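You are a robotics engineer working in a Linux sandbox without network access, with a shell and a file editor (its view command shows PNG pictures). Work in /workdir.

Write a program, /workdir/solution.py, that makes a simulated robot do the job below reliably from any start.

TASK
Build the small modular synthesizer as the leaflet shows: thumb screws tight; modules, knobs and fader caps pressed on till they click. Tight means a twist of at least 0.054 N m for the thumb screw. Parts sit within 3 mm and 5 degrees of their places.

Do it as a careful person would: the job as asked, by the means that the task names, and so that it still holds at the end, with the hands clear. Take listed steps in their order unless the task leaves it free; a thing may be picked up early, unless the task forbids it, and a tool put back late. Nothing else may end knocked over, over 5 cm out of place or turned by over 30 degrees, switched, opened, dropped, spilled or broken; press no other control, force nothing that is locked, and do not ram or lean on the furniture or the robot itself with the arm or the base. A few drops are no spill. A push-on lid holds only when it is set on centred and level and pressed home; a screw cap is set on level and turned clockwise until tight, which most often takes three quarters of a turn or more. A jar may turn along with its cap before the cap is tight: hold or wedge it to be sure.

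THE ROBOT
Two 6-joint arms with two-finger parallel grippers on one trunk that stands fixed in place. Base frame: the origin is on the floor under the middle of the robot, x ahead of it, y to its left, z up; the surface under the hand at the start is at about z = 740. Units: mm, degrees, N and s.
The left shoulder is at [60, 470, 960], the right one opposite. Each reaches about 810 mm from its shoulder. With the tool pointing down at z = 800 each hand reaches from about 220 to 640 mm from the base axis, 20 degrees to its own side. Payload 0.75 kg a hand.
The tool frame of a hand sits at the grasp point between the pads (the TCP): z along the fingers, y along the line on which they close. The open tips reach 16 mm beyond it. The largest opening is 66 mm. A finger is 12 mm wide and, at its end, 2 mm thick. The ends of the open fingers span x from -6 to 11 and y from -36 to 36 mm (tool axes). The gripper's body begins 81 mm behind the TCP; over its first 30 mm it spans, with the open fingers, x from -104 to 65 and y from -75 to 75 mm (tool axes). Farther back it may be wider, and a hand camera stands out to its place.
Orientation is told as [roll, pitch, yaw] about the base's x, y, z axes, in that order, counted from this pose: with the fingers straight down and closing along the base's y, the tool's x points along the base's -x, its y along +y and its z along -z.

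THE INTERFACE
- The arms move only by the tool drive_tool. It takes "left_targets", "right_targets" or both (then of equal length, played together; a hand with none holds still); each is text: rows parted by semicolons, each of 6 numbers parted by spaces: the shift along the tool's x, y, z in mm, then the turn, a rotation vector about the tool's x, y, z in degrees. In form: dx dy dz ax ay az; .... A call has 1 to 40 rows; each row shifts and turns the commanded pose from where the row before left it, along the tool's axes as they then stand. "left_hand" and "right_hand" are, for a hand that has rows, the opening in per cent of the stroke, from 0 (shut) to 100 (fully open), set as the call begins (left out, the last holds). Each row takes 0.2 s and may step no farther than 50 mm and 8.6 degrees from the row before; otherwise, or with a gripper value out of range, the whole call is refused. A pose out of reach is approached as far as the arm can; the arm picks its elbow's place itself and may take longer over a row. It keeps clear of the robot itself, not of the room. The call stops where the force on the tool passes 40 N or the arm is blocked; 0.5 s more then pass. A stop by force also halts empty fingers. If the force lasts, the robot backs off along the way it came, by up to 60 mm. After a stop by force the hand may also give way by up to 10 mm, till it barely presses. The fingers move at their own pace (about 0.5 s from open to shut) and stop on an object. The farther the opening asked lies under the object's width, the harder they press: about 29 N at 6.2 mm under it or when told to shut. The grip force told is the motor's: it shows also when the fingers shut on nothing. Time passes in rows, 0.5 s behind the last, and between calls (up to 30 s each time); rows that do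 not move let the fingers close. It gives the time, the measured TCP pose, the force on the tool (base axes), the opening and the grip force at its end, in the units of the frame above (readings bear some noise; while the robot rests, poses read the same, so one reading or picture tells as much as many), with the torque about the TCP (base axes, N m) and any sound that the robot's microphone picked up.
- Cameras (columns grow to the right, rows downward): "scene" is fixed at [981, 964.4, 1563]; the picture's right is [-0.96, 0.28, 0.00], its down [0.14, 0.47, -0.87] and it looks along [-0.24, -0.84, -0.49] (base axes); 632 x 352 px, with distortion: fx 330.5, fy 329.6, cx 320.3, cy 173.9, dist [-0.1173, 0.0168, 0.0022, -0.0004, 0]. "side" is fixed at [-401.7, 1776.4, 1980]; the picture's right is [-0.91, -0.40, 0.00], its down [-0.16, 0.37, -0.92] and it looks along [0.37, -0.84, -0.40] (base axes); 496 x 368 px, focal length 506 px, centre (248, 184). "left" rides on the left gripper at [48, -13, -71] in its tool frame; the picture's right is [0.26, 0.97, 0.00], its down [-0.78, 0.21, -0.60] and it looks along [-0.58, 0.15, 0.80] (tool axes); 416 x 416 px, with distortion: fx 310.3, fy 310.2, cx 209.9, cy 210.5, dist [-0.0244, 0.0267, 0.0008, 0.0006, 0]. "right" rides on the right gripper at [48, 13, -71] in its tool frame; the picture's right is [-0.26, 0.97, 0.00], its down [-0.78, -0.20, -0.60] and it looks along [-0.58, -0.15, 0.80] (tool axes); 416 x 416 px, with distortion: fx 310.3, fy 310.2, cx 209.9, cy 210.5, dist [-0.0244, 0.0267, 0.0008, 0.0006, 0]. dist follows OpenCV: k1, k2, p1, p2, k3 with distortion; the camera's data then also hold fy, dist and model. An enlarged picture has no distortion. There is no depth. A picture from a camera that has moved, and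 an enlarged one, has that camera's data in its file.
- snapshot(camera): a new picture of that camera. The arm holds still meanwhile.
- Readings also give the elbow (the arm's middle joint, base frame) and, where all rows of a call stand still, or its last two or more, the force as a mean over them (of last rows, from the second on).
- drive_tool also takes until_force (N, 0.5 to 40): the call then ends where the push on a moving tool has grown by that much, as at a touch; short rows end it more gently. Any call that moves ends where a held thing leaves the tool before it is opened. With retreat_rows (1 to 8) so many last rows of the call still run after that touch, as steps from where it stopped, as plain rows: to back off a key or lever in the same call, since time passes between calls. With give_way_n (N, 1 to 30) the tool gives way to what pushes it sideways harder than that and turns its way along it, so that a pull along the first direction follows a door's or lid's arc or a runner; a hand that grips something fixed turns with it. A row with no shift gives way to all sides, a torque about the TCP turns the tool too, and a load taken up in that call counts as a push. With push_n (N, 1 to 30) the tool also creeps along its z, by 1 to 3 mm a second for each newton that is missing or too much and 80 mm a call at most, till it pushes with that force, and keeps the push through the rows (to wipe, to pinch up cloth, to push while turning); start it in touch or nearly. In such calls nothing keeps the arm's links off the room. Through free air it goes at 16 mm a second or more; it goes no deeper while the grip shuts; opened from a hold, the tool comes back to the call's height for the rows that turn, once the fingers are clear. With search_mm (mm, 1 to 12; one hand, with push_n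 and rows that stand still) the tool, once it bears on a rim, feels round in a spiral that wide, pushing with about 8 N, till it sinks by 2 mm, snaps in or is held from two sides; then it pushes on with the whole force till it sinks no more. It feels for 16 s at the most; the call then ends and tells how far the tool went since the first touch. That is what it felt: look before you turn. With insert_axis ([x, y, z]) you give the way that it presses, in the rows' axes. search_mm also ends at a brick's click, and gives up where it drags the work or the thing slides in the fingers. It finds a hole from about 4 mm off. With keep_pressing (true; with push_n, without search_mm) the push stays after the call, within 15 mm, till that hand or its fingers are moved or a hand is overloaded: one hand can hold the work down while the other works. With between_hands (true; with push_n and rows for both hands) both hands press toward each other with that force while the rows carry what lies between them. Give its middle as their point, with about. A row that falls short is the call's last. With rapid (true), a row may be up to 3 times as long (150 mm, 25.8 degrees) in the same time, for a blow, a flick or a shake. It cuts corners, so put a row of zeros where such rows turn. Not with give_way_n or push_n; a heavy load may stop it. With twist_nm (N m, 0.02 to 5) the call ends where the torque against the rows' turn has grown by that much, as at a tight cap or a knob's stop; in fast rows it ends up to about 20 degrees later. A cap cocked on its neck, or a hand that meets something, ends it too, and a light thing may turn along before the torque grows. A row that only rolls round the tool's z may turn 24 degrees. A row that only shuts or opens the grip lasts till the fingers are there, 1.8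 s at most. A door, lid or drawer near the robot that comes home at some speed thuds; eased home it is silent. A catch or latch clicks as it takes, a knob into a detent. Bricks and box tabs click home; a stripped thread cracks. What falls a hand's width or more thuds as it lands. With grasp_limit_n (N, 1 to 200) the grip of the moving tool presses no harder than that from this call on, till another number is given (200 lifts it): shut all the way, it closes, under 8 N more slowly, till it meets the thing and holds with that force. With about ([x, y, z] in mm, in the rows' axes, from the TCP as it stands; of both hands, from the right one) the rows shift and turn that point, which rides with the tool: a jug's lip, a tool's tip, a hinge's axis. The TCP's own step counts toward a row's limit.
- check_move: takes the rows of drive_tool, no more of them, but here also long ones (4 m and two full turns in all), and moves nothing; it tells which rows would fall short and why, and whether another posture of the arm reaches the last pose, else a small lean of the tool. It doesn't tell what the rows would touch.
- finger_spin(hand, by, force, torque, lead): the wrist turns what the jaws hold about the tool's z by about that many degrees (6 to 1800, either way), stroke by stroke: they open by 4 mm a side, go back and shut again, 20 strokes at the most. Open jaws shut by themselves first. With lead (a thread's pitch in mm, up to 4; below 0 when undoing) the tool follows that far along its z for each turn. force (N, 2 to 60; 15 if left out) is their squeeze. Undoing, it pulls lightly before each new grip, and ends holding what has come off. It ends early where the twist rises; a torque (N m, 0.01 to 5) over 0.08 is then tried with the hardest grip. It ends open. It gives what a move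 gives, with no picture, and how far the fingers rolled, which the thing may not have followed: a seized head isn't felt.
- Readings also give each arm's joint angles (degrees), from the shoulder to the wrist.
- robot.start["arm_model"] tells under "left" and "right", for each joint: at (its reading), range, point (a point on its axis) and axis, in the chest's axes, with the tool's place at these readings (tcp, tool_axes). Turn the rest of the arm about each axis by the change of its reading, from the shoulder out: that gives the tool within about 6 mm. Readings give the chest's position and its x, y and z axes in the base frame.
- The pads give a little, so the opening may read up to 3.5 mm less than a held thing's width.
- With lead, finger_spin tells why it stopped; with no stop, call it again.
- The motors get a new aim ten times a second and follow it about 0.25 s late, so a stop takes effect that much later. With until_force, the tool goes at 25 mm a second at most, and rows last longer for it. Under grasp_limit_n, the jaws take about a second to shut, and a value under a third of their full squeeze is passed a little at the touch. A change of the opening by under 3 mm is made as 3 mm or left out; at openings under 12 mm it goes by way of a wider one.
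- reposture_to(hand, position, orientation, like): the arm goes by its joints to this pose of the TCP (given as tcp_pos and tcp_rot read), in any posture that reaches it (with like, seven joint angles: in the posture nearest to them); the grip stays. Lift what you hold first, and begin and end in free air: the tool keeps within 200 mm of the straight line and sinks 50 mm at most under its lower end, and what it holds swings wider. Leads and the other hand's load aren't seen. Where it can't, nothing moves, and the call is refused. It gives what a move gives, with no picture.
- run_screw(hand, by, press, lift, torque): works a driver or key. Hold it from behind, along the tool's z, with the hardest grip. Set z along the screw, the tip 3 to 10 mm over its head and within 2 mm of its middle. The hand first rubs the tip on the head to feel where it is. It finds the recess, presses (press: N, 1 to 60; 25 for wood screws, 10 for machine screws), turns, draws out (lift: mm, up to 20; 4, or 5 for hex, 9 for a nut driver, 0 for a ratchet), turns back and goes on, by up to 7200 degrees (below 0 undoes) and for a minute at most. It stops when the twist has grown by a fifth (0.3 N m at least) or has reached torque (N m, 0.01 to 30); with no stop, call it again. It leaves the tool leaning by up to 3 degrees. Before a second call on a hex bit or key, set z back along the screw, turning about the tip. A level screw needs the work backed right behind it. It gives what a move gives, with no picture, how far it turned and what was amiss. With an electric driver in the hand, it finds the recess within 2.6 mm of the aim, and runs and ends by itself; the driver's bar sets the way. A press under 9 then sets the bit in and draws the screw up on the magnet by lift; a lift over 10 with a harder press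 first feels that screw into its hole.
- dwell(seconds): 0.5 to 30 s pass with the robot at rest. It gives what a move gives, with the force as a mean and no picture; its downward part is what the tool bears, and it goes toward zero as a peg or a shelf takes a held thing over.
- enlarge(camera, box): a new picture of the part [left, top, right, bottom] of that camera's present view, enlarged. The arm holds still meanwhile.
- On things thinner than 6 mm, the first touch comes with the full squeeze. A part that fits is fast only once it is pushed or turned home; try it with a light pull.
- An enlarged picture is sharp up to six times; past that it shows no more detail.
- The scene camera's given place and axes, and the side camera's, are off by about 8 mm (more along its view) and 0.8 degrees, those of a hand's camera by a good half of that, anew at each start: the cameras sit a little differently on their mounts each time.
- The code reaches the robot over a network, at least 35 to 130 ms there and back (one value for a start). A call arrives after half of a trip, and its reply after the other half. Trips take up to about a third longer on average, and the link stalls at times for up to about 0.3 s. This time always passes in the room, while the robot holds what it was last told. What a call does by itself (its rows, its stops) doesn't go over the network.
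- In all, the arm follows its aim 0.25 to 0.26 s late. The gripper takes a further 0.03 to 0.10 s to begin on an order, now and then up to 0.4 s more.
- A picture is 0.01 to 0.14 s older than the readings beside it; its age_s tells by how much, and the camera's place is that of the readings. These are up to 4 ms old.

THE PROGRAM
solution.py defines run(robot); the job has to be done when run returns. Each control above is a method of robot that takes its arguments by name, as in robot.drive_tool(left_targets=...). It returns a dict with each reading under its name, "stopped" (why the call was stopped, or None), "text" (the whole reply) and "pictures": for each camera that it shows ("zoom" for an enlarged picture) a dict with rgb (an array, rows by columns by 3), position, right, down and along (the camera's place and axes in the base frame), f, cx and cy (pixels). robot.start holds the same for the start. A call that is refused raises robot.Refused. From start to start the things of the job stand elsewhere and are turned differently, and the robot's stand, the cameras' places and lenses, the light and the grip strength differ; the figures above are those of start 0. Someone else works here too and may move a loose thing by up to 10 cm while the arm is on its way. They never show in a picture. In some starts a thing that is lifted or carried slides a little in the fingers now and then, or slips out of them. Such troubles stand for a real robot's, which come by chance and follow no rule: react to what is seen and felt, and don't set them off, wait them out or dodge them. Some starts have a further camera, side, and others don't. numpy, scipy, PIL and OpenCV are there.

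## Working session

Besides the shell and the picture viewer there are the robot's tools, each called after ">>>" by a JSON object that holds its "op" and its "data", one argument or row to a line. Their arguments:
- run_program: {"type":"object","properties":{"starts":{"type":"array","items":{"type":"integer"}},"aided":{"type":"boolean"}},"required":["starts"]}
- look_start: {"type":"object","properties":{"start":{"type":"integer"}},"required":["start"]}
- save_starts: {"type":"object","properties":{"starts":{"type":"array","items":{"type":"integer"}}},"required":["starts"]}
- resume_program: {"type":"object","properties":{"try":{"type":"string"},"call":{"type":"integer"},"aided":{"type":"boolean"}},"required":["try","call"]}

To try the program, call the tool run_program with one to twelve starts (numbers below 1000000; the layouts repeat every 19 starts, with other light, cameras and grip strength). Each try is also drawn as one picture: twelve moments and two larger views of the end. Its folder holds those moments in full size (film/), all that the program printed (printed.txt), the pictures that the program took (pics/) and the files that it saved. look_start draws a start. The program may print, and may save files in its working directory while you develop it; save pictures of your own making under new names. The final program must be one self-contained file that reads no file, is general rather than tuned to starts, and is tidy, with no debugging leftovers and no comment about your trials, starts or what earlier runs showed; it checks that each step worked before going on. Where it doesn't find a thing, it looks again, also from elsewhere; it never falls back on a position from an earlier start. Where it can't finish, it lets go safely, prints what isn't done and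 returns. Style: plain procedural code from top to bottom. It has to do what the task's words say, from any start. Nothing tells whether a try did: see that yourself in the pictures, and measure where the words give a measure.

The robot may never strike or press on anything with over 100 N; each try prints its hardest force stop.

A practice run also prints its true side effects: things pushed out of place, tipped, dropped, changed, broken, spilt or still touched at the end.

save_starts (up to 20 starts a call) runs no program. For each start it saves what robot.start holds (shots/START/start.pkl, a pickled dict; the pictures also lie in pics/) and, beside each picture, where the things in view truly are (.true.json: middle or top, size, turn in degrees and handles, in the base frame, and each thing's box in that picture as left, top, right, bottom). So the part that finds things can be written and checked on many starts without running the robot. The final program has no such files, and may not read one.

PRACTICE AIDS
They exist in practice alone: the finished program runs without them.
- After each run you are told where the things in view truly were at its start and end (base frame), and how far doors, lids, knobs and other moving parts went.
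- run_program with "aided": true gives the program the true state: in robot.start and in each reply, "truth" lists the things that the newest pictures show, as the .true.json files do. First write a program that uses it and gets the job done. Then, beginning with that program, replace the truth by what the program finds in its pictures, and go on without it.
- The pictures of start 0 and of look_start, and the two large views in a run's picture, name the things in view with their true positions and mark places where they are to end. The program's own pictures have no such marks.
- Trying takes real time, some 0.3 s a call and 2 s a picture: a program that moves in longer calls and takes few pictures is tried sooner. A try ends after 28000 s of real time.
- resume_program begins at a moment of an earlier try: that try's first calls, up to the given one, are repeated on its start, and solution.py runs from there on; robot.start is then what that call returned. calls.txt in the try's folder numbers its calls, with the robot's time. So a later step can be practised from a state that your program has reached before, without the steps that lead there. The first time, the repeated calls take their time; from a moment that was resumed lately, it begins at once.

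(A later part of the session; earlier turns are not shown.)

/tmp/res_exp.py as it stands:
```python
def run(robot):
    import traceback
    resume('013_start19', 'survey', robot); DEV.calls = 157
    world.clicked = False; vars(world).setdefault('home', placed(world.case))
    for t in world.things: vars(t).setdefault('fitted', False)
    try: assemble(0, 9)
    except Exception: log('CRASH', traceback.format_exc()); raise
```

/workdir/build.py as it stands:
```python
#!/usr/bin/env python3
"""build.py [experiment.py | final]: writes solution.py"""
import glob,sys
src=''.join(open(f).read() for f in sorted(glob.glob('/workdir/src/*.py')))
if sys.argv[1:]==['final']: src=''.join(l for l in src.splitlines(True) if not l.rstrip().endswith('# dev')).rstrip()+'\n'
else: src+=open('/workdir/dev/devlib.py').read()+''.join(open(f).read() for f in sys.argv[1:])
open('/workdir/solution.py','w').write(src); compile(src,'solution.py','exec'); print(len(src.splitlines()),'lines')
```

```bash
cd /workdir && cat src/50_motion.py src/55_paths.py src/60_find.py
```

```text
# ---------------------------------------------------------------- driving the arms
# arm.aim holds the joint angles of the commanded pose. Friction lets a joint trail its aim: by
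# TRAIL[1] when it moves the positive way and by TRAIL[0] the other way.

TRAIL = np.array([[-0.1, -1.0, -0.3, -0.08, -0.12, -0.1], [0.1, 0.3, 0.15, 0.08, 0.08, 0.1]])
STIFFNESS = np.array([0.75, 4.6, 4.0, 1.4, 0.65, 0.2])  # N m for each degree
STROKE = 66.0
TIP = np.array([3.2, 0, 16.3])  # the middle of the fingertips, in the tool's axes


def read_pose(reply, side):
    roll, pitch, yaw = reply[side + '_tcp_rot']
    return pose(about(2, yaw) @ about(1, pitch) @ about(0, roll) @ POINTING_DOWN, reply[side + '_tcp_pos'])


def new_arm(side, start):
    out = 1 if side == 'left' else -1
    arm = Record(name=side, out=out, shoulder=pose(at=(60, 470 * out, 960)), signs=np.array([-out, 1, 1, -out, 1, -out]),
                 holds=None, aim=None)
    picture = arm.lens = start['pictures'][side]
    axes = Rotation.from_matrix(np.c_[picture['right'], picture['down'], picture['along']]).as_matrix()
    arm.base = new_frame('base', None, arm.shoulder, (5, 4, 3, 0.3, 0.3, 0))
    arm.links = new_frame('links', arm.base, pose(), (0.7, 0.7, 0.7, 2, 2, 3), angles=np.zeros(6))
    arm.links.offsets = np.zeros(6)
    arm.tool = new_frame('tool', arm.links, pose(), 0)
    arm.camera = new_frame('camera', arm.tool, inv(read_pose(start, side)) @ pose(axes, picture['position']), (3, 3, 5, 0.5, 0.5, 0.5))
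    arm.fingers = [new_thing(f'finger {s}') for s in SIGNS]
    for finger in arm.fingers:
        put(finger, pose(), 0, arm.tool)
    world.arms.append(arm)
    return arm


def set_fingers(arm, width):
    arm.width = width
    for s, finger in zip(SIGNS, arm.fingers):
        finger.pose = pose(at=(0, s * width / 2, 0))


def take_readings(reply):
    """Sets both arms' links and fingers from a reply. The error of the last posture fades as an arm moves."""
    for arm in world.arms:
        q = np.delete(reply[arm.name + '_joint angles'], 2) * arm.signs
        effect = jacobian(q) / np.repeat([4, 1.2], 3)[:, None]
        miss = step_between(arm.shoulder @ linkage(q)[0], read_pose(reply, arm.name)) / np.repeat([4, 1.2], 3)
        q = q + np.linalg.solve(effect.T @ effect + np.eye(6), effect.T @ miss)
        kept = np.exp(-norm(q - arm.links.angles) / 25)
        arm.tool.pose = nudged(pose(), kept * step_between(pose(), arm.tool.pose))
        world.doubt[arm.tool.slot] *= kept
        world.doubt[:, arm.tool.slot] *= kept
        loosen(arm.tool, np.sqrt(1 - kept ** 2) * np.repeat([0.4, 0.12], 3))
        arm.links.angles, arm.links.pose = q, linkage(q + arm.links.offsets)[0]
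        set_fingers(arm, reply[arm.name + '_gripper_width'])
        arm.force = np.array(reply.get(arm.name + '_mean force', reply[arm.name + '_ft_force']))
        if arm.aim is None:
            arm.aim = q


def begin(robot):
    world.robot, world.frames, world.things, world.arms, world.doubt = robot, [], [], [], np.zeros((0, 0))
    world.table = new_thing('table')
    put(world.table, pose(at=TABLE_TOP * Z), 0)
    world.left, world.right = new_arm('left', robot.start), new_arm('right', robot.start)
    take_readings(robot.start)


def rows_of(arm, aims):
    path = linkage(np.array([arm.aim, *aims]))[0]
    steps = inv(path[:-1]) @ path[1:]
    return [' '.join(f'{value:.3f}' for value in row) for row in np.c_[steps[:, :3, 3], turn_of(steps)]]


def drive(arm, aims, opening=None, **options):
    """Commands a row for each set of joint angles, and the opening in mm. A stop that wasn't asked for is a mishap."""
    rows = rows_of(arm, aims)
    if opening is not None:
        options[arm.name + '_hand'] = float(np.clip(100 * opening / STROKE, 0, 100))
    for first in range(0, len(rows), 40):
        reply = world.robot.drive_tool(**{arm.name + '_targets': '; '.join(rows[first:first + 40])}, **options)
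        take_readings(reply)
        log_reply(arm, reply, aims[-1], len(rows))  # dev
        world.clicked |= any(sound in str(reply.get('heard')) for sound in ('snap', 'click'))
        if reply['stopped']:
            break
    arm.aim = arm.links.angles if reply['stopped'] else np.array(aims[-1])
    if arm.holds and arm.width < 2:
        raise Mishap(f'the {arm.holds.name} slipped out of the fingers')
    if reply['stopped'] and 'twist_nm' not in options:
        raise Mishap(reply['stopped'])
    return reply


def set_grip(arm, opening):
    drive(arm, [arm.aim] * 2, opening)


def relax(arm):
    """In free air no joint is farther from its aim than friction allows: a greater gap is a drift of the aim."""
    arm.aim = arm.links.angles + np.clip(arm.aim - arm.links.angles, *TRAIL)


def spaced(corners, stride=42):
    """Joint angles along the lines between corners, close enough together to be rows."""
    rows = []
    for a, b in zip(corners, corners[1:]):
        path = linkage(np.linspace(a, b, 13))[0]
        steps = inv(path[:-1]) @ path[1:]
        count = 12 * max(norm(steps[:, :3, 3], axis=1).max() / stride, norm(turn_of(steps), axis=1).max() / min(8.2, stride / 3))
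        rows.extend(np.linspace(a, b, int(count) + 2)[1:])
    return rows


def follow(arm, corners, opening=None, stride=42):
    """Moves through sets of joint angles, aiming past each by as much as the joints will trail."""
    ways = np.diff([arm.links.angles, *corners], axis=0)
    aims = corners + TRAIL.mean(0) + 0.8 * np.ptp(TRAIL, axis=0) * np.clip(ways / 0.2, -1, 1)
    reply = drive(arm, spaced([arm.aim, *aims], stride), opening)
    relax(arm)
    return reply


def bears(arm):
    """Whether the tool is pushed upward by more than the joints' friction can account for."""
    return arm.force[2] > 7.5


def nudge(arm, T, point=TIP):
    """One small step that brings a point of the tool toward where the pose T has it.
    The large joints move in jerks, so each of them is only used where that pays."""
    q, weights = arm.links.angles, np.array([1, 1, 0.8, 0.7, 0.7, 1])
    miss = step_between(placed(arm.tool) @ pose(at=point), T @ pose(at=point)) * weights
    effect, choices = jacobian(q + arm.links.offsets, point) * weights[:, None], []
    for large in itertools.product((0, 1), repeat=3):
        used = effect * (*large, 1, 1, 1)
        step = np.linalg.solve(used.T @ used + 0.05 * np.eye(6), used.T @ miss)
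        choices.append((np.sum((used @ step - miss) ** 2) + np.sum((0.13 * used) ** 2), step))
    step = min(choices, key=lambda choice: choice[0])[1]
    aim = np.where(abs(step) > 0.05, q + step + np.where(step > 0, TRAIL[1], TRAIL[0]), 0.85 * arm.aim + 0.15 * q)
    reply = drive(arm, [*spaced([arm.aim, aim], 12), aim])
    if not bears(arm):
        arm.aim = arm.aim + np.sign(step) * ((arm.links.angles - q) * np.sign(step) > 0.08) * (abs(step) > 0.05)
        relax(arm)
    return reply


def miss_of(arm, T, point=TIP):
    return apply(T, point) - apply(placed(arm.tool), point)


def creep(arm, T, tolerance=0.6, point=TIP, tries=8):
    """Nudges till a point of the tool is where the pose T has it; its height matters less."""
    for _ in range(tries):
        if norm(miss_of(arm, T, point) * [1, 1, 0.4]) < tolerance and norm(step_between(placed(arm.tool), T)[3:]) < 2.2:
            return
        nudge(arm, T, point)


# ---------------------------------------------------------------- free postures and paths

SAFE_HEIGHT = TABLE_TOP + 130
ROBOT_BODY = shape([box('black', (-250, 162), (-630, 630), (780, 845), None)] + [rod('black', 60, 470 * s, 105, (833, 1010), None) for s in SIGNS])
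HAND_BODY = shape([box('finger', (-27, 27), (-75, 75), (-130, -81), None), box('finger', (-104, 66), (-28, 28), (-135, -70), None),
                   box('finger', (-35, 35), (-35, 35), (-235, -130), None)])


def skin(solids, spacing):
    """Points on the faces of blocks, each given by its corners."""
    points = []
    for corners in solids:
        grid = corners.reshape(2, 2, 2, 3)
        counts = [int(norm(np.diff(grid, axis=k), axis=-1).max() / spacing) + 2 for k in range(3)]
        a, b, c = (np.linspace((1, 0), (0, 1), count) for count in counts)
        outer = np.pad(np.zeros(np.subtract(counts, 2), bool), 1, constant_values=True)
        points.append(np.einsum('ai,bj,ck,ijkx->abcx', a, b, c, grid)[outer])
    return np.concatenate(points)


FINGER_SKIN = np.r_[skin(SHAPES['finger 1']['corners'][:2], 20),
                    skin([wedge('finger', ((-9, 12.2), (2.1, 11), -4), ((-1.8, 8.2), (0.1, 2.2), 16.3))['corners']], 7.5)]
HAND_SKIN = np.r_[skin([box('finger', *sides)['corners'] for sides in (
    ((-27, 27), (-75, 75), (-130, -81)), ((-104, -27), (-23, 23), (-135, -81)), ((40, 66), (-2, 28), (-100, -66)))], 19),
    skin([box('finger', (-35, 35), (-35, 35), (-235, -150))['corners']], 45)]


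def hand_points(arm, opening):
    finger = FINGER_SKIN + opening / 2 * Y
    return np.r_[finger, finger * [1, -1, 1], HAND_SKIN * [1, -arm.out, 1]]


def obstacles(arm, but=()):
    """All that the arm could run into, the robot and its other hand too."""
    robot = [(ROBOT_BODY, pose()), (HAND_BODY, placed(other_arm(arm).tool))]
    return scenery([(thing.shape, placed(thing)) for thing in known_things([arm.tool, *but])] + robot)


def other_arm(arm):
    return world.left if arm is world.right else world.right


def room(arm, scene, T, opening):
    """The hand's least clearance at each pose, less a margin that grows from the fingertips backward."""
    points = hand_points(arm, opening)
    return np.min(clearance(scene, apply(T, points)) - np.clip(0.06 * (16 - points[:, 2]), 0, 6), -1)


def strain(q):
    """How awkward postures are: 0 in the middle of the joints' ranges, infinite beyond what is usable."""
    usable = np.array([[-110, -60, 24, -125, 13, -168], [110, 67, 165, 125, 116, 168]])
    easy = np.array([[-90, -30, 55, -60, 28, -140], [90, 55, 150, 60, 98, 140]])
    beyond = np.maximum(np.maximum((easy[0] - q) / (easy[0] - usable[0]), (q - easy[1]) / (usable[1] - easy[1])), 0)
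    return np.where(np.all(beyond <= 1, -1), np.sum(beyond ** 2, -1), np.inf)


def way_is_clear(arm, scene, corners, opening):
    """Whether the hand and its load keep off everything, more so the farther they are from the path's ends."""
    path = tool_at(arm, np.array(spaced(corners, 20)))
    gaps = room(arm, scene, path, opening)
    if arm.holds:
        gaps = np.minimum(gaps, clearance(scene, apply(path @ arm.holds.pose, skin(arm.holds.shape['corners'], 15))).min(1))
    from_ends = cdist(path[:, :3, 3], tool_at(arm, np.array([corners[0], corners[-1]]))[:, :3, 3]).min(1)
    return np.all(gaps > np.minimum(0.2 * from_ends - 2, 18))


def raised(arm, q, height):
    """The posture with the tool lifted to a height, and drawn toward the shoulder if need be."""
    T = tool_at(arm, q)
    inward = unit((arm.shoulder - T)[:3, 3] * [1, 1, 0])
    options = angles_for(arm, shifted(T, max(height - T[2, 3], 0) * Z + np.arange(0, 120, 10)[:, None] * inward))
    return next((option for option in options if option[2] > 20), q - [0, 12, 0, 0, 0, 0])


def travel(arm, T, opening=None):
    """Brings the tool near T, over the top of whatever is in between."""
    start, goal, scene = arm.links.angles, angles_for(arm, T), obstacles(arm)
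    if np.isnan(goal[2]):
        raise Mishap('a place is out of reach')
    corners = [start, goal]
    for height in SAFE_HEIGHT + np.array([-30, 10, 60, 120]):
        if way_is_clear(arm, scene, corners, max(arm.width, opening or 0)):
            break
        corners = [start, raised(arm, start, height), raised(arm, goal, height), goal]
    corners = [b for a, b in zip(corners, corners[1:]) if norm(b - a) > 0.01] or [goal]
    return follow(arm, corners, opening)


def glide(arm, T, opening=None, stride=12):
    """Moves the tool to about T in a straight line, as far as it reaches."""
    start = placed(arm.tool)
    step = step_between(start, T)
    shares = np.linspace(0, 1, int(norm(step) / 40) + 2)[1:]
    corners = angles_for(arm, np.array([nudged(start, share * step) for share in shares]))
    return follow(arm, [q for q in corners if q[2] > 15] or [arm.links.angles], opening, stride)


def park(arm):
    T = pose(POINTING_DOWN, (330, 450 * arm.out, TABLE_TOP + 230))
    if norm(miss_of(arm, T)) > 25:
        travel(arm, T, STROKE)


def aim_camera(arm, point, distance, direction=Z):
    """Moves the camera to see a point from about that direction, in the part of the picture above the fingers."""
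    choices = np.array(list(itertools.product(range(0, 360, 30), (1, 14, 27, 40, 53, 66), range(0, 360, 20), (0, 50, 120))))
    R = about(2, choices[:, 0]) @ about(1, choices[:, 1]) @ about(2, choices[:, 2])
    tools = pose(R @ about(0, 170), point + (distance + choices[:, 3:]) * R[:, :, 2]) @ inv(arm.camera.pose)
    q, scene = angles_for(arm, tools), obstacles(arm)
    cost = (strain(q) + (angle_between(R[:, :, 2], direction) / 22) ** 2 + choices[:, 3] / 80
            + np.nan_to_num(norm(q - arm.links.angles, axis=1)) / 130)
    for k in np.argsort(cost)[:np.isfinite(cost).sum()]:
        if room(arm, scene, tools[k], STROKE) > 20:
            travel(arm, tools[k], None if arm.holds else STROKE)
            return


def picture(arm, point=None, size=0):
    """A view from the arm's camera; with a point, enlarged so that it shows size mm around it."""
    if point is not None:
        whole = view_of(arm, arm.lens)
        half = np.clip(whole.focal[0] * size / 2 / norm(point - whole.camera[:3, 3]), whole.size[0] / 12, whole.size.min() / 2)
        middle = np.clip(project(whole, point), half, whole.size - half)
        frame = [int(value) for value in np.r_[middle - half, middle + half]]
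        return view_of(arm, world.robot.enlarge(camera=arm.name, box=frame)['pictures']['zoom'])
    return view_of(arm, world.robot.snapshot(camera=arm.name)['pictures'][arm.name])


# ---------------------------------------------------------------- finding things in a picture

UPRIGHT, ON_SIDE, ON_END, OVERTURNED = np.eye(3), about(1, 90), about(0, 90), about(1, 180)
ANY, HALF, FINE, ROUND = range(0, 360, 30), range(0, 180, 30), range(0, 360, 12), (0,)
RESTS = {  # the paint to look for, then the ways to lie: the turn, the height of the origin and the yaws to try
    'case': ('pcb', (UPRIGHT, 0, FINE)), 'board': ('board', (UPRIGHT, 0, FINE)), 'holder': ('holder', (UPRIGHT, 0, FINE[:15])),
    'module': (None, (UPRIGHT, 36, FINE), *((turn(tilt), 24, ANY) for tilt in (15 * X, -25 * X, 25 * Y, -25 * Y))),
    'cheek': ('walnut', (UPRIGHT, 28, FINE[:15]), (ON_SIDE, 12, FINE), (OVERTURNED, 28, FINE[:15])),
    'screw': ('steel', (UPRIGHT, 8.5, ROUND), (about(1, 90), 7, ANY), (OVERTURNED, 5.5, ROUND)),
    'knob': (None, (UPRIGHT, 8, ROUND), (ON_SIDE, 8.7, ANY), (OVERTURNED, 8, ROUND)),
    'cap': ('green', (UPRIGHT, 8, HALF), (ON_SIDE, 6, ANY), (ON_END, 9, ANY), (OVERTURNED, 8, HALF)),
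}
FURNISHINGS = ('case', 'board', 'holder', 'leaflet')


def extent(thing):
    return min(norm(thing.shape['corners'], axis=-1).max(), 15 if thing.family == 'screw' else 999)


def leeway(thing, mm):
    """The doubt of a thing whose outline is uncertain by some mm. The large ones stand flat on the table."""
    doubt = np.repeat([mm, min(mm / extent(thing) / DEG, 12)], 3)
    return np.minimum(doubt, [99, 99, 0.1, 0.03, 0.03, 99]) if thing.family in FURNISHINGS else doubt


def evidence(view, thing):
    """For each paint, how much better than the other known things it explains each pixel; and their distance."""
    scene, maps = scene_of(known_things([thing]), view), likeness(view)
    depth, first, _ = rendered(view, scene, grid(np.arange(0.5, view.size[0], 2), np.arange(0.5, view.size[1], 2)))
    depth, paint = (cv2.resize(np.float32(image), tuple(view.size), interpolation=cv2.INTER_NEAREST) for image in (depth, scene['paint'][first]))
    near = np.array([cv2.dilate(np.uint8(paint == k), np.ones((5, 5))) for k in range(len(PAINTS))])
    explained, shown = np.max(maps * near, 0), 1 - near[[PAINTS.index('finger'), PAINTS.index('paper')]].max(0)
    if thing.family == 'screw':  # steel is as grey as the board, but it glints
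        grey = np.log(view.rgb.mean(-1) + 25)
        glint = cv2.morphologyEx(grey, cv2.MORPH_GRADIENT, np.ones((5, 5))) * (cv2.dilate(near.sum(0, np.uint8), np.ones((3, 3))) == 1)
        explained = explained / (1 + (cv2.blur(glint, (5, 5)) / 0.2) ** 4)
    gains = (maps - explained) * shown
    key = PAINTS.index(RESTS[thing.family][0] or thing.name.split()[0])
    heat = np.maximum(gains[key], 0.7 * gains[PAINTS.index('black')] if thing.family == 'knob' else 0).clip(0)
    return Record(view=view, scene=scene, key=key, heat=heat, maps=np.r_[gains, -heat[None]], depth=depth,
                  strange=np.float32(explained < 0.35) * shown)


def outline(clues, thing, T, stride):
    """The pixels and paints of a thing at T where it isn't hidden, with a rim of pixels of paint -1."""
    view = clues.view
    corners = np.clip(project(view, apply(T, thing.shape['corners'].reshape(-1, 3))), -view.size, 2 * view.size)
    pixels = grid(*(np.arange(low - stride, high + 2 * stride, stride) for low, high in zip(corners.min(0), corners.max(0))))
    depth, first, _ = rendered(view, scenery([(thing.shape, T)]), pixels)
    shows = (cv2.dilate(np.uint8(first >= 0), np.ones((3, 3))) > 0) & ((first < 0) | (depth < colours_at(clues.depth, pixels) + 12))
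    return pixels[shows], np.where(first >= 0, thing.shape['paint'][first], -1)[shows]


def match(clues, thing, T, fineness=20, steps=0):
    """The area (mm2) that a thing explains at T or, with steps, at the best level shift from there; and that pose."""
    view = clues.view
    away = T[:3, 3] - view.camera[:3, 3]
    size = extent(thing) / fineness
    stride = view.focal[0] * size / max(away @ view.camera[:3, 2], 40)
    pixels, paint = outline(clues, thing, T, stride)
    if len(paint) == 0:
        return 0.0, T
    shifts = stride * grid(np.arange(-steps, steps + 1), np.arange(-steps, steps + 1)).reshape(-1, 1, 2)
    scores = looked_up(clues.maps, paint, pixels + shifts) * len(paint) * size ** 2
    ray = rays_of(view, project(view, T[:3, 3]) + shifts[scores.argmax(), 0])
    return scores.max(), pose(T[:3, :3], view.camera[:3, 3] + ray * away[2] / ray[2]) if steps else T


def ground(scene, point):
    """The height of the first surface under a point."""
    return point[2] - cast(scene, point, -Z[None])[0][0]


def sightings(clues, thing, around, radius, most=4):
    """For each spot within a radius around a point where the thing may be, its likely poses; the best first."""
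    view, eye, found = clues.view, clues.view.camera[:3, 3], []
    size = view.focal[0] * extent(thing) / norm(around - eye)
    points = eye + rays_of(view, grid(*map(np.arange, view.size))) * (clues.depth[..., None] - min(extent(thing), 30))
    heat = cv2.blur(clues.heat, (int(0.8 * size) + 1,) * 2) * (norm((points - around)[..., :2], axis=-1) < radius)
    if extent(thing) < 30:  # a small part stands out from known ground; mats and the floor don't
        heat *= np.clip((0.34 - cv2.blur(clues.strange, (int(6 * size),) * 2, borderType=cv2.BORDER_REPLICATE)) / 0.12, 0, 1)
    for _ in range(most):
        row, column = np.unravel_index(heat.argmax(), heat.shape)
        if heat[row, column] < 0.06:
            break
        cv2.circle(heat, (int(column), int(row)), int(1.3 * size), 0, -1)
        seed = points[row, column]
        floor = ground(clues.scene, seed + 12 * Z) if extent(thing) < 30 else TABLE_TOP
        options = []
        for R, height, yaws in RESTS[thing.family][1:]:
            step = np.ptp(yaws[:2])
            ring = [match(clues, thing, pose(about(2, yaw) @ R, (*seed[:2], floor + height)), 9, 6) for yaw in yaws]
            peaks = [one for k, one in enumerate(ring) if one[0] >= max(ring[k - 1][0], ring[(k + 1) % len(ring)][0])]
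            for _, T in sorted(peaks, key=lambda one: -one[0])[:2]:
                for fineness, yaw in ((18, step / 3), (30, step / 8)):
                    score, T = max((match(clues, thing, nudged(T, [0, 0, 0, 0, 0, s * yaw]), fineness, 2) for s in (-1, 0, 1)),
                                   key=lambda one: one[0])
                options.append((score, T))
        found.append(sorted(options, key=lambda one: -one[0]))
    found.sort(key=lambda options: -options[0][0])
    return [[T for score, T in options[:7] if score > 0.4 * options[0][0]] for options in found if options[0][0] > 0.04 * extent(thing) ** 2]


def best_pose(thing, all_clues, options):
    """Fits the thing to all views from each pose. Gives the best fit with the share of its edges and its area found."""
    saved, fits = belief(), []
    for T in options:
        put(thing, T, leeway(thing, 3 + extent(thing) / 12))
        supports = []
        for clues in all_clues:
            fit(clues.view, [thing], 25)
            supports += [] if thing.support is None else [thing.support]
        area = np.mean([match(clues, thing, placed(thing), 30)[0] for clues in all_clues]) / extent(thing) ** 2
        fits.append(Record(pose=placed(thing), support=np.mean(supports or 0), area=area))
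    restore(saved)
    thing.known, largest = False, max(one.area for one in fits)
    fits.sort(key=lambda one: -one.support - one.area / max(largest, 0.01))
    log_fits(thing, all_clues, fits)  # dev
    return fits[0]
```

```bash
cd /workdir && cat src/65_survey.py src/70_plan.py src/75_case.py
```

```text
# ---------------------------------------------------------------- looking round the table

OVERVIEW = 380.0  # distance of the camera for a wide view


def slanted(bearing, lean=30):
    return about(2, bearing) @ about(1, lean) @ Z


def look(arm, point, distance=OVERVIEW, direction=Z, size=None):
    """Aims the camera, takes a picture and updates the model from it."""
    park(other_arm(arm))
    aim_camera(arm, point, distance, direction)
    view = picture(arm) if size is None else picture(arm, point, size)
    observe(view)
    log_view(view, 'look')  # dev
    return frozen(view)


def table_spots(arm):
    """Points whose wide views cover an arm's half of the table."""
    return [np.array([x, y * arm.out, TABLE_TOP]) for x, y in ((450, 250), (320, 330), (570, 330), (320, 120), (520, 60), (430, 470))]


def learn_fingers(arm):
    """Finds how the camera sits on the hand, from the fingers at two openings. In the mean of several views
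    only they stay sharp. Gives some wide views of the table's middle."""
    wide, narrow = [], []
    for x, y in ((330, 400), (420, 250), (300, 150), (450, 60), (330, -20), (470, -30)):
        aim_camera(arm, np.array([x, y * arm.out, TABLE_TOP]), OVERVIEW)
        wide.append((picture(arm), arm.width))
        set_grip(arm, 20)
        narrow.append((picture(arm), arm.width))
    saved, fits = belief(), []
    for depth in (-7, 0, 7):
        restore(saved)
        arm.camera.pose, support = arm.camera.pose @ pose(at=depth * Z), 0
        for views, widths in (zip(*narrow), zip(*wide)):
            set_fingers(arm, np.mean(widths))
            blend = Record(**{**vars(views[0]), 'rgb': np.mean([view.rgb for view in views], 0), 'fingers': {}})
            fit(blend, arm.fingers, things=[world.table, *arm.fingers])
            support += sum(finger.support or 0 for finger in arm.fingers)
        fits.append((support, belief()))
        log('fingers', arm.name, depth, round(support, 2), arm.camera.pose[:3, 3])  # dev
    restore(max(fits, key=lambda one: one[0])[1])
    set_fingers(arm, narrow[-1][1])
    return [frozen(view) for view, _ in wide[3:]]


def learn_joints(arm):
    """Finds the errors of an arm's readings from views of the case from several sides."""
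    supports = []
    for along, distance, bearing, lean in ((0, 380, 0, 0), (0, 330, 180, 30), (-40, 280, 90, 35), (40, 280, 135, 15), (-80, 240, -90, 10)):
        aim_camera(arm, apply(placed(world.case), (along * arm.out, 0, 30)), distance, slanted(bearing * arm.out, lean))
        view = picture(arm)
        fit(view, landmarks(), 10, picture_shift(view))
        log_view(view, 'joints')  # dev
        supports.append(world.case.support or 0)
    return min(supports) > 0.6


def find_case(arm, views):
    """Finds the case with an arm whose errors aren't known yet, and learns them on it."""
    case, middle = world.case, np.array([430, 0, TABLE_TOP])
    for view in views:
        for options in sightings(evidence(view, case), case, middle, 300, 2)[:1]:
            saved = belief()
            aim_camera(arm, apply(options[0], 30 * Z), OVERVIEW + 40)
            near = picture(arm)
            clues = evidence(frozen(near), case)
            options = sum(sightings(clues, case, options[0][:3, 3], 120, 2), options[:1])
            put(case, best_pose(case, [clues], options).pose, leeway(case, 80))
            fit(near, [case], 8)
            if learn_joints(arm):
                return True
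            restore(saved)
            case.known = False
    return False


def shows_colour(thing, all_clues, T):
    """Whether a knob's coloured top shows in one of the views."""
    for clues in all_clues:
        pixels, paint = outline(clues, thing, T, 2)
        top = paint == clues.key
        if top.sum() > 0.08 * len(top) and looked_up(clues.maps, clues.key, pixels[top]) > 0.15:
            return True
    return False


def examine(arm, thing, T):
    """Looks closely, from two or three sides, for the thing near pose T, and takes it to be there if it fits."""
    size, point, all_clues, options = extent(thing), T[:3, 3], [], [T]
    thing.known, bearing = False, heading(arm.shoulder[:3, 3] - point)
    sides = [slanted(bearing + 60, 25), slanted(bearing - 60, 30)]
    for side in sides:
        all_clues.append(evidence(look(arm, point, max(200 + size, 2.2 * size), side, 30 + 3.2 * size), thing))
        options += sum(sightings(all_clues[-1], thing, point, 10 + size / 2, 1), [])
        if len(all_clues) < 2:
            continue
        best = best_pose(thing, all_clues, options)
        if best.area < 0.08 or best.support < 0.52:
            return False
        rivals = [other for other in world.things if other.family == thing.family == 'knob' and not other.known and other.name != thing.name]
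        if size < 30 and abs(best.pose[2, 2]) < 0.7 and len(sides) < 4 and max(best.pose[:3, 2] @ one for one in sides) < 0.45:
            sides.append(slanted(heading(best.pose[:3, 2]), 45))
            options = [best.pose]
        elif not rivals or shows_colour(thing, all_clues, best.pose):
            put(thing, best.pose, leeway(thing, 0.7 + size / 100))
    return thing.known


def find(arm, thing, views, plainly=False, first=()):
    """Searches for a thing in the wide views at hand, then in new ones, which are added to them.
    With plainly, it only tries the first views and what clearly shows in them."""
    spots, tried = [*first, *table_spots(arm)], []
    for k in range(2 if plainly else 2 * len(spots)):
        spot = spots[k % len(spots)]
        if k == len(views):
            views.append(look(arm, spot, OVERVIEW, slanted(100 * k, 25 * (k >= len(spots)))))
        clues = evidence(views[k], thing)
        for options in sightings(clues, thing, spot, 240)[:2]:
            point = options[0][:3, 3]
            if plainly and thing.family == 'knob' and not shows_colour(thing, [clues], options[0]):
                continue
            if point[0] > TABLE_EDGE and all(norm(point - other) > extent(thing) for other in tried):
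                tried.append(point)
                if examine(arm, thing, options[0]):
                    return True
    return False


def nearest_arm(point):
    return min(world.arms, key=lambda arm: norm(arm.shoulder[:3, 3] - point))


def find_again(thing):
    """Looks for a thing where it was last, then around there, then on all of the table."""
    T = placed(thing)
    arm = nearest_arm(T[:3, 3])
    last = [T[:3, 3]] if T[0, 3] > TABLE_EDGE else []
    return (last and examine(arm, thing, T)) or find(arm, thing, [], first=last) or find(other_arm(arm), thing, [])


def find_leaflet(views):
    """The leaflet only has to be kept clear of. Around it all is warmer in colour or darker."""
    border = np.r_[np.linspace((-200, -96, 1), (200, -96, 1), 24), *(np.linspace((210 * s, -91, 10), (210 * s, 30, 250), 12) for s in SIGNS)]
    outward = np.repeat([-Y, -X, X], [24, 12, 12], 0)
    best = np.array([720.0, 0, -90])
    for stride in (1, 0.3):
        trials = best + stride * np.array(list(itertools.product(range(-90, 91, 10), range(-200, 201, 20), range(-24, 25, 3))))
        poses, scores = pose(about(2, trials[:, 2]), trials * [1, 1, 0] + TABLE_TOP * Z), 0
        for view in views:
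            pixels = [project(view, apply(poses, border + s * 11 * stride * outward)) for s in (1, -1)]
            change = np.subtract(*(colours_at(np.log(cv2.blur(view.rgb, (3, 3)) + 12), side) for side in pixels))
            contrast = np.maximum((change[..., 0] - change[..., 2]) / 0.12 * (change[..., 2] < 0.3), -change[..., 2] / 0.8)
            scores = scores + np.mean(np.clip(contrast, 0, 1) * in_picture(view, pixels[0]), 1)
        best = trials[scores.argmax()]
    put(new_thing('leaflet'), poses[scores.argmax()], 0)
    log('leaflet', best, scores.max())  # dev
    return scores.max() > 0.8


def find_holder(arm):
    """The holder is under those modules that lie level and in line."""
    holder = new_thing('holder')
    poses = np.array([placed(thing) for thing in known_things() if thing.family == 'module'] or [pose()])
    T = poses[np.argmin(cdist(poses[:, :3, 3], poses[:, :3, 3]).sum(1))]
    examine(arm, holder, pose(about(2, heading(T[:3, 0])), (*T[:2, 3], TABLE_TOP)))


def survey():
    """Learns the arms' errors and finds every thing. Tells whether the job can begin."""
    left, right = world.left, world.right
    world.case = new_thing('case')
    park(right)
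    if not find_case(left, learn_fingers(left)):
        return False
    if not find_leaflet([look(left, np.array([600, y, TABLE_TOP]), 480, slanted(180, 30)) for y in (-100, 130)]):
        return False
    views = []
    for colour in MODULES:
        find(left, new_thing(colour + ' module'), views)
    find_holder(left)
    park(left)
    learn_fingers(right)
    if not learn_joints(right):
        return False
    views = []
    knobs = [colour + ' knob' for colour in MODULES if colour != 'green' for _ in MODULES[colour][2]]
    parts = [new_thing(kind) for kind in ['board'] + ['cheek'] * 2 + knobs + ['cap'] * 2 + ['screw'] * 5]
    for plainly in (True, False):
        for part in parts:
            if not part.known:
                find(right, part, views, plainly and extent(part) < 30)
    return True


# ---------------------------------------------------------------- planning grasps

def grasps_of(family):
    """The ways to pinch a thing: the tool's poses in the thing's axes, the widths held and what each way costs."""
    along_x, along_y, along_z, leans, rows = about(2, 90), UPRIGHT, about(0, (90, -90)), range(-180, 180, 10), []
    pinches = {  # the closing line, the width, the place of the fingertips, their depth beyond it, the leans, the cost
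        'module': [(about(2, yaw), 10.4, (0, 53, 9), 3, range(-50, 51, 10), 0) for yaw in (0, 180)],
        'cheek': [(along_x, 16, (0, y, z), 0, leans, abs(y) / 40) for y in range(-60, 61, 20) for z in (15, 9, -9)]
        + [(line, 46, (0, y, 0), 2, leans, abs(y) / 20) for line in along_z for y in range(-30, 31, 15)],
        'screw': [(along_y, 14, (0, 0, 0), depth, leans, cost) for depth, cost in ((4, 0), (2, 0.3))]
        + [(line, 24, (0, 0, -6), 3.5, (0,), 3) for line in along_z],
        'knob': [(along_y, 18, (0, 0, 0), depth, leans, cost) for depth, cost in ((3, 0), (1.5, 0.3))]
        + [(line, 16, (0, 0, 0), 3, (0,), 1) for line in along_z],
        'cap': [(line, width, (0, 0, 0), depth, leans, cost) for line, width in zip((along_x, along_y, *along_z), (12, 18, 16, 16))
                for depth, cost in ((2.5, 0), (0.5, 0.2), (-1.5, 0.5))],
    }
    for line, width, place, depth, angles, cost in pinches[family]:
        rows += [(pose(line @ about(1, lean) @ POINTING_DOWN, place) @ pose(at=depth * Z - TIP), width, cost) for lean in angles]
    return Record(**dict(zip(('poses', 'widths', 'costs'), map(np.array, zip(*rows)))))


def twins(family):
    """The turns about its own axis that leave a thing as it was."""
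    return pose(about(2, np.arange(0, 360, {'screw': 15, 'knob': 15, 'cap': 180, 'cheek': 180}.get(family, 360))))


def way_out(T):
    """The direction, as nearly up as the fingers allow, in which the tool comes and goes."""
    return unit(Z - T[2, 1] * T[:3, 1])


def surroundings(but=()):
    """The shapes and poses of the things on the table and of the robot's body."""
    things = known_things([world.left.tool, world.right.tool, *but])
    return [(thing.shape, placed(thing)) for thing in things] + [(ROBOT_BODY, pose())]


def best_opening(arm, scene, T, width):
    """The clearance of the hand on its way to a grasp, and the opening that gives it."""
    way = shifted(T, np.array([[0], [7], [20], [45]]) * way_out(T))
    return max((min(room(arm, scene, way, width + extra).min(), 4), width + extra) for extra in (4, 7, 13))


def reach_costs(tools, lean_cost):
    """What poses of the tool cost each arm. Leaning and strained postures cost more."""
    lean = angle_between(tools[..., :3, 2], -Z)
    cost = np.where(lean > 75, np.inf, lean_cost * (lean / 45) ** 2)
    return np.array([cost + 1.5 * strain(angles_for(arm, tools)) + 0.5 * strain(angles_for(arm, shifted(tools, 40 * Z))) for arm in world.arms])


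def station(thing, T, grasps, lean_cost=1.0, rolls=(0,), cost=0):
    """A pose of a thing, with what each grasp costs each arm there. Collisions are only looked for later."""
    rolled = pose(at=TIP) @ pose(about(0, rolls)) @ pose(at=-TIP)
    tools = ((T @ twins(thing.family))[:, None, None] @ grasps.poses @ rolled[:, None]).reshape(-1, len(grasps.poses), 4, 4)
    cost = cost + (tools[..., 2, 1] / 0.35) ** 2 + grasps.costs / 2 + np.resize(np.abs(rolls) / 8, len(tools))[:, None]
    cost[apply(tools, HAND_BODY['corners'].reshape(-1, 3))[..., 2].min(-1) < TABLE_TOP] = np.inf
    return Record(pose=T, tools=tools, costs=cost + reach_costs(tools, lean_cost), openings={}, scene=None)


def free_spots(thing):
    """Places on the table to set a thing down: one for each arm and one between them."""
    spots = np.insert(grid(np.arange(250, 540, 15), np.arange(-420, 421, 15)).reshape(-1, 2), 2, TABLE_TOP + 5, 1)
    size = extent(thing)
    gaps = np.minimum(clearance(scenery(surroundings([thing, world.table])), spots, size + 80), spots[:, 0] - TABLE_EDGE + 30) - size
    reach = np.array([np.maximum(abs(norm(spots[:, :2] - arm.shoulder[:2, 3], axis=1) - 430) - 80, 0) for arm in world.arms])
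    return [spots[np.argmax(gaps - 0.4 * far - 500 * (gaps < 12))] - 5 * Z for far in (*reach, reach.max(0))]


def free_rack_holes():
    boards = [placed(thing) for thing in known_things() if thing.family == 'board']
    others = scenery([(thing.shape, placed(thing)) for thing in known_things() if thing.family != 'board'])
    return [hole for T in boards for hole in apply(T, RACK_HOLES) if clearance(others, hole + 8 * Z) > 10]


def way_stations(thing, grasps):
    """The poses in which a thing can be left to be grasped anew."""
    rests = {'cheek': [(UPRIGHT, 23, 0), (ON_SIDE, 8, 0), (ON_END, 70, 1), (ON_END.T, 70, 1)], 'module': [],
             'screw': [(ON_SIDE, 7, 0)]}.get(thing.family, [(R, height, 0) for R, height, _ in RESTS[thing.family][1:]])
    stations = [station(thing, pose(about(2, yaw) @ R, spot + height * Z), grasps, cost=cost)
                for spot in free_spots(thing) for R, height, cost in rests
                for yaw in range(0, 360 // len(twins(thing.family)) if abs(R[2, 2]) > 0.9 else 360, 30)]
    if thing.family == 'screw':
        stations += [station(thing, pose(at=hole + 8.5 * Z), grasps, cost=0.5) for hole in free_rack_holes()]
    return stations


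def plan(thing, goal):
    """The first carry of the cheapest series, three at most, that brings a thing to its goal; or None."""
    grasps, around = grasps_of(thing.family), surroundings([thing])
    stations = [station(thing, placed(thing), grasps, rolls=(0,) if thing.family in ('screw', 'knob') else (0, -8, 8, -16, 16, -24, 24)),
                station(thing, goal, grasps, 6.0), *way_stations(thing, grasps)]
    costs = np.array([one.costs.min(1).ravel() for one in stations])
    for _ in range(4000):
        to_go = [costs[1]]  # for each arm and grasp, with the thing in hand and 0, 1 or 2 stops ahead
        for _ in range(2):
            to_go.append(np.min(costs[2:] + np.min(costs[2:] + to_go[-1], 1, keepdims=True) + 2, 0, initial=np.inf))
        stops = np.argmin([np.min(costs[0] + ahead) for ahead in to_go])
        if np.min(costs[0] + to_go[stops]) == np.inf:
            break
        steps, at = [], 0
        for left in range(stops, -1, -1):
            hold = np.argmin(costs[at] + to_go[left])
            then = 2 + np.argmin(costs[2:, hold] + np.min(costs[2:] + to_go[left - 1], 1)) if left else 1
            steps, at = steps + [(at, hold), (then, hold)], then
        ends = []
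        for at, hold in steps:
            one, (side, grasp) = stations[at], divmod(hold, len(grasps.poses))
            key = side, one.costs[side, :, grasp].argmin(), grasp
            if key in one.openings:
                ends.append(Record(arm=world.arms[side], tool=one.tools[key[1:]], opening=one.openings[key], target=one.pose,
                                   grasp=grasps.poses[grasp], width=grasps.widths[grasp]))
                continue
            one.scene = one.scene or scenery(around + [(thing.shape, one.pose)])
            gap, one.openings[key] = best_opening(world.arms[side], one.scene, one.tools[key[1:]], grasps.widths[grasp])
            one.costs[key] += np.inf if gap < 0.4 else 0.5 * max(3 - gap, 0) ** 2
            costs[at] = one.costs.min(1).ravel()
        if len(ends) == len(steps):
            log_plan(thing, ends, np.min(costs[0] + to_go[stops]), sum(len(one.openings) for one in stations))  # dev
            return Record(**{**vars(ends[0]), 'target': ends[1].tool @ inv(ends[1].grasp), 'release': ends[1].opening, 'final': stops == 0})
    return None


# ---------------------------------------------------------------- where the case is best worked on

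def module_seat(colour):
    return pose(at=(MODULES[colour][1], 0, RAIL_TOP + PANEL))


def case_way(goal):
    """The poses through which the case slides to a goal."""
    start = placed(world.case)
    step = step_between(start, goal)
    return np.array([nudged(start, share * step) for share in np.linspace(0, 1, int(norm(step * [1, 1, 1, 2, 2, 2]) / 25) + 2)[1:]])


def in_the_way(goal):
    """The things that the case would brush against on its way to a goal, or come to stand too near to."""
    inverses, found = inv(np.r_[[placed(world.case)], case_way(goal)]), []
    for thing in known_things([world.case, world.table, world.left.tool, world.right.tool]):
        points = apply(inverses @ placed(thing), skin(thing.shape['corners'][:1], 8 if thing.family != 'leaflet' else 20))
        gaps = np.max(abs(points[..., :2]) - (149, 70), -1).min(1)
        if gaps.min() < min(gaps[0] - 1, 8) or gaps[-1] < min(gaps[0] - 1, 8 if thing.family in FURNISHINGS else 20):
            found.append(thing)
    return found


def work_pose(family):
    """A pose of the case in which the arms easily reach the seats of the modules or else those of the small parts,
    with little to clear away first. The arm on whose side these lie is preferred."""
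    here = placed(world.case)
    places = np.array(list(itertools.product(range(268, 500, 14), range(-200, 221, 15), range(-130, -49, 8))))
    poses = pose(about(2, places[:, 2]), places * [1, 1, 0] + TABLE_TOP * Z)
    poses = np.r_[[here], poses[apply(poses, SHAPES['case']['corners'][0])[..., 0].min(1) > TABLE_EDGE - 3]]
    costs = np.hypot(norm((poses - here)[:, :3, 3], axis=1), 5 * angle_between(poses[:, :3, 0], here[:3, 0])) / 250
    costs[1:] += 1
    for colour, (_, _, shafts) in MODULES.items():
        seats = poses[:, None] @ module_seat(colour)
        if family == 'module':
            costs += np.minimum(reach_costs(seats @ grasps_of(family).poses, 12)[0].min(1), 30)
        else:
            left, right = reach_costs(seats @ pose(POINTING_DOWN, [(0, y, 25) for y in (SCREW_Y, *shafts)]), 0)
            costs += np.minimum(np.minimum(left + 0.7, right), 30).sum(1)
    best = np.inf, here
    for k in np.argsort(costs):
        if costs[k] < best[0]:
            cost = costs[k] + sum(np.inf if extent(thing) > 30 else 4 for thing in in_the_way(poses[k]))
            best = min(best, (cost, poses[k]), key=lambda one: one[0])
    log('work pose', best[0], best[1][:3, 3], heading(best[1][:3, 0]), [where(t) for t in in_the_way(best[1])])  # dev
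    return best[1]
```

```bash
cd /workdir && cat dev/lg; cat dev/full.py; cat dev/res.py; cat dev/off.py; cat dev/devlib.py 2>/dev/null | head -150
```

```text
#!/bin/bash
# lg RUN [pattern]
grep -E "${2:-STEP|plan|GRIP|LAID|PECK|LEFT|PRESSED|STROKE|MISHAP|FAILED|DOUBT|work pose|fits}" /workdir/runs/$1*/log.txt | cut -c1-${3:-210}; grep -A30 CRASH /workdir/runs/$1*/log.txt | tail -12
_run = run
def run(robot):
    import traceback
    try: _run(Recorder(robot))
    except Exception: log('CRASH', traceback.format_exc()); raise
#!/usr/bin/env python3
"""res.py RUN TAG [last step | python code]: builds a solution that goes on from a checkpoint; prints the call number"""
import sys,re,os
run,tag=sys.argv[1:3]; arg=(sys.argv[3:] or ['99'])[0]
n=int(re.search(r'CHECKPOINT %s call (\d+)'%tag,open(f'/workdir/runs/{run}/log.txt').read()).group(1))
body='assemble(%d, %s)'%(0 if tag=='survey' else int(tag[1:]),arg) if arg.isdigit() else arg
open('/tmp/res_exp.py','w').write(f'''def run(robot):
    import traceback
    resume('{run}', '{tag}', robot); DEV.calls = {n}
    world.clicked = False; vars(world).setdefault('home', placed(world.case))
    for t in world.things: vars(t).setdefault('fitted', False)
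    try: {body}
    except Exception: log('CRASH', traceback.format_exc()); raise
''')
os.system('python3 /workdir/build.py /tmp/res_exp.py'); print('try',run,'call',n)
import os,glob,sys
os.environ.setdefault('DEVLOG','/dev/stdout'); os.environ['OMP_NUM_THREADS']='1'
_src=''.join(open(f).read() for f in sorted(glob.glob('/workdir/src/*.py')))+open('/workdir/dev/devlib.py').read()
open('/tmp/all.py','w').write(_src); exec(compile(_src,'/tmp/all.py','exec'))
# ---------------------------------------------------------------- dev only
import pickle, time, os
np.set_printoptions(precision=2, suppress=True, linewidth=220)
LOG = open(os.environ.get('DEVLOG', 'log.txt'), 'a')
DEV = Record(n=0, t=0, calls=0, truth=[], reply=None, save=True)
def log(*a): print('%6.1f' % DEV.t, *a, file=LOG, flush=True)
def log_reply(arm, r, aim, rows):
    DEV.t = r['time']; DEV.reply = r
    extra = [l for l in r['text'].split('\n') if not l.startswith(('left_', 'right_', 'time', 'stops so', 'chest', 'head', 'left joints', 'right joints'))]
    log('   .', arm.name[0], rows, apply(placed(arm.tool), TIP).round(1), 'lag', (aim - arm.links.angles), 'F', arm.force.round(0), 'w', arm.width, r[arm.name + '_grip_force'], *extra)
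def draw(view, text=''):
    im = cv2.resize(np.clip(view.rgb, 0, 255).astype(np.uint8), (624, 624), interpolation=cv2.INTER_CUBIC)[..., ::-1].copy(); z = 624 / view.size[0]
    if hasattr(view, 'edges'):
        for u, f in zip(project(view, view.edges.point) * 0 + view.edges.pixel, view.found):
            cv2.circle(im, tuple(np.round(((u + .5) * z - .5) * 16).astype(int)), 14, (0, 255, 0) if f else (255, 0, 255), -1, cv2.LINE_AA, 4)
    cv2.putText(im, text, (4, 616), 0, .6, (0, 255, 255), 1, cv2.LINE_AA)
    return im
def where(t):
    T = placed(t); return '%s %s yaw %.1f tilt %.1f' % (t.name, T[:3, 3].round(1), heading(T[:3, 0]), angle_between(T[:3, 2], Z))
class Recorder:
    def __init__(s, robot):
        s.robot, s.start, s.Refused, s.f = robot, robot.start, robot.Refused, open('calls.pkl', 'wb'); pickle.dump(robot.start, s.f)
    def __getattr__(s, name):
        def call(**kw):
            r = getattr(s.robot, name)(**kw); DEV.calls += 1
            pics = {k: {**p, 'rgb': cv2.imencode('.png', p['rgb'])[1]} for k, p in (r.get('pictures') or {}).items()}
            pickle.dump((name, kw, {**r, 'pictures': pics}), s.f); s.f.flush()
            if r.get('truth'): DEV.truth = r['truth']
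            return r
        return call


NAMES = {'small synthesizer case': 'case', 'walnut cheek': 'cheek', 'oscillator module': 'red module', 'filter module': 'blue module', 'envelope module': 'yellow module',
         'mixer module': 'green module', 'output module': 'white module', 'thumb screw': 'screw', 'red topped knob': 'red knob', 'blue topped knob': 'blue knob',
         'yellow topped knob': 'yellow knob', 'white topped knob': 'white knob', 'green fader cap': 'cap'}
def load_calls(path):
    f = open(path + '/calls.pkl', 'rb'); start = pickle.load(f); calls = []
    while True:
        try: name, kw, r = pickle.load(f)
        except Exception: break
        calls.append((name, kw, r))
    return start, calls
def decoded(p): return {**p, 'rgb': cv2.imdecode(p['rgb'], 1)}
def true_pose(t):
    kind = NAMES.get(t['name'], {'module holder': 'holder', 'knob board': 'board'}.get(t['name']))
    if kind is None or t['tilt'] > 1: return kind, None
    dz = {'case': -22, 'holder': -17, 'module': 3, 'screw': 6.5, 'board': -10.5}.get(kind.split()[-1], 0)
    return kind, pose(about(2, t['yaw']), np.add(t['centre'], dz * Z))
def sheet(ims, path, cols=3):
    ims = ims + [ims[0] * 0] * (-len(ims) % cols)
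    cv2.imwrite(path, np.vstack([np.hstack(ims[i:i + cols]) for i in range(0, len(ims), cols)]))
def wire(im, view, thing, T, colour, text=''):
    z = im.shape[1] / view.size[0]
    for c in thing.shape['corners'][:4 if thing.family in ('module', 'case', 'board') else 3]:
        u = (project(view, apply(T, c)) + .5) * z - .5
        for a, b in BLOCK_EDGES: cv2.line(im, tuple(np.clip(u[a] * 8, -1e6, 1e6).astype(int)), tuple(np.clip(u[b] * 8, -1e6, 1e6).astype(int)), colour, 1, cv2.LINE_AA, 3)
    cv2.putText(im, text, tuple(np.clip(project(view, T[:3, 3]) * z + 10, -1e4, 1e4).astype(int)), 0, .5, (255, 255, 255), 1, cv2.LINE_AA)
def colour_stats(v, stats, but=()):
    likeness(v); sc = scene_of(known_things(but)); px = grid(np.arange(0, v.size[0], 2), np.arange(0, v.size[1], 2)); _, first, facing = rendered(v, sc, px)
    paint = sc['paint'][first]; seen = colours_at(v.rgb, px)
    for k, n in enumerate(PAINTS):
        for up in (0, 1):
            m = cv2.erode(np.uint8((paint == k) & ((facing[..., 2] > .7) == up)), np.ones((3, 3))) > 0
            if m.sum() > 8: stats.setdefault((n, up), []).append(np.median(np.log(seen[m] + 12) - v.tint, 0))
def show_stats(stats):
    for (n, up), a in sorted(stats.items()):
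        a = np.array(a); g = a - np.log(np.add(PAINT[n], 12)); l = g.mean(1); c = g - l[:, None]
        print('%-7s' % n, 'top ' if up else 'side', '%3d' % len(a), (np.exp(np.median(a, 0)) - 12).round(0), 'light', np.percentile(l, [3, 50, 97]), 'chroma', np.median(c, 0), 'sd', c.std(0))
def log_view(view, text=''):
    DEV.n += 1
    log('view', DEV.n, text, ' '.join('%s:%.2f' % (t.name.replace(' ', '_'), t.support) for t in known_things() if t.support is not None))
    if DEV.save: cv2.imwrite('v%03d.jpg' % DEV.n, draw(view, '%d %s' % (DEV.n, text)))
def log_fits(thing, all_clues, fits):
    log('fits', thing.name, ' | '.join('s%.2f a%.2f %s tilt %.0f hz %.0f hx %.0f' % (f.support, f.area, f.pose[:3, 3].round(0), angle_between(f.pose[:3, 2], Z), heading(f.pose[:3, 2]), heading(f.pose[:3, 0])) for f in fits[:1] + [g for g in fits if norm(step_between(g.pose, fits[0].pose)[:5]) > 25 or thing.family == 'module' and norm(step_between(g.pose, fits[0].pose)) > 25][:1]))
    if DEV.save:
        saved = belief(); ims = []; put(thing, fits[0].pose, 0)
        for c in all_clues: fit(c.view, [thing]); ims.append(draw(c.view, thing.name))
        restore(saved); thing.known = False; DEV.n += 1; cv2.imwrite('f%03d.jpg' % DEV.n, np.hstack(ims[-2:]))
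def log_plan(thing, ends, cost, checks):
    log('plan', where(thing), 'cost %.1f checks %d' % (cost, checks), ' > '.join('%s %s lean %.0f/%.0f op %.0f' % (e.arm.name[0], e.target[:3, 3].round(), angle_between(e.tool[:3, 2], -Z), np.arcsin(e.tool[2, 1]) / DEG, e.opening - e.width) for e in ends))
def checkpoint(tag):
    robot, world.robot = world.robot, None
    pickle.dump((world, DEV.n), open('cp_%s.pkl' % tag, 'wb')); world.robot = robot; log('CHECKPOINT', tag, 'call', DEV.calls)
def from_checkpoint(path, robot):
    w, DEV.n = pickle.load(open(path, 'rb')) if isinstance(path, str) else pickle.loads(path); vars(world).update(vars(w)); world.robot = robot
    for t in world.things: t.shape = SHAPES[t.name]
    for a in world.arms:
        if not hasattr(a, 'lens'): a.lens = load_calls(os.path.dirname(path))[0]['pictures'][a.name]
def resume(run, tag, robot):
    from_checkpoint('/workdir/runs/%s/cp_%s.pkl' % (run, tag), Recorder(robot)); take_readings(robot.start)
def log_watch(arm, thing, view):
    log_view(view, 'watch'); H = inv(placed(arm.tool)) @ placed(thing); log('      ', where(thing), 'in tool', H[:3, 3] - TIP, H[:3, 2])
```

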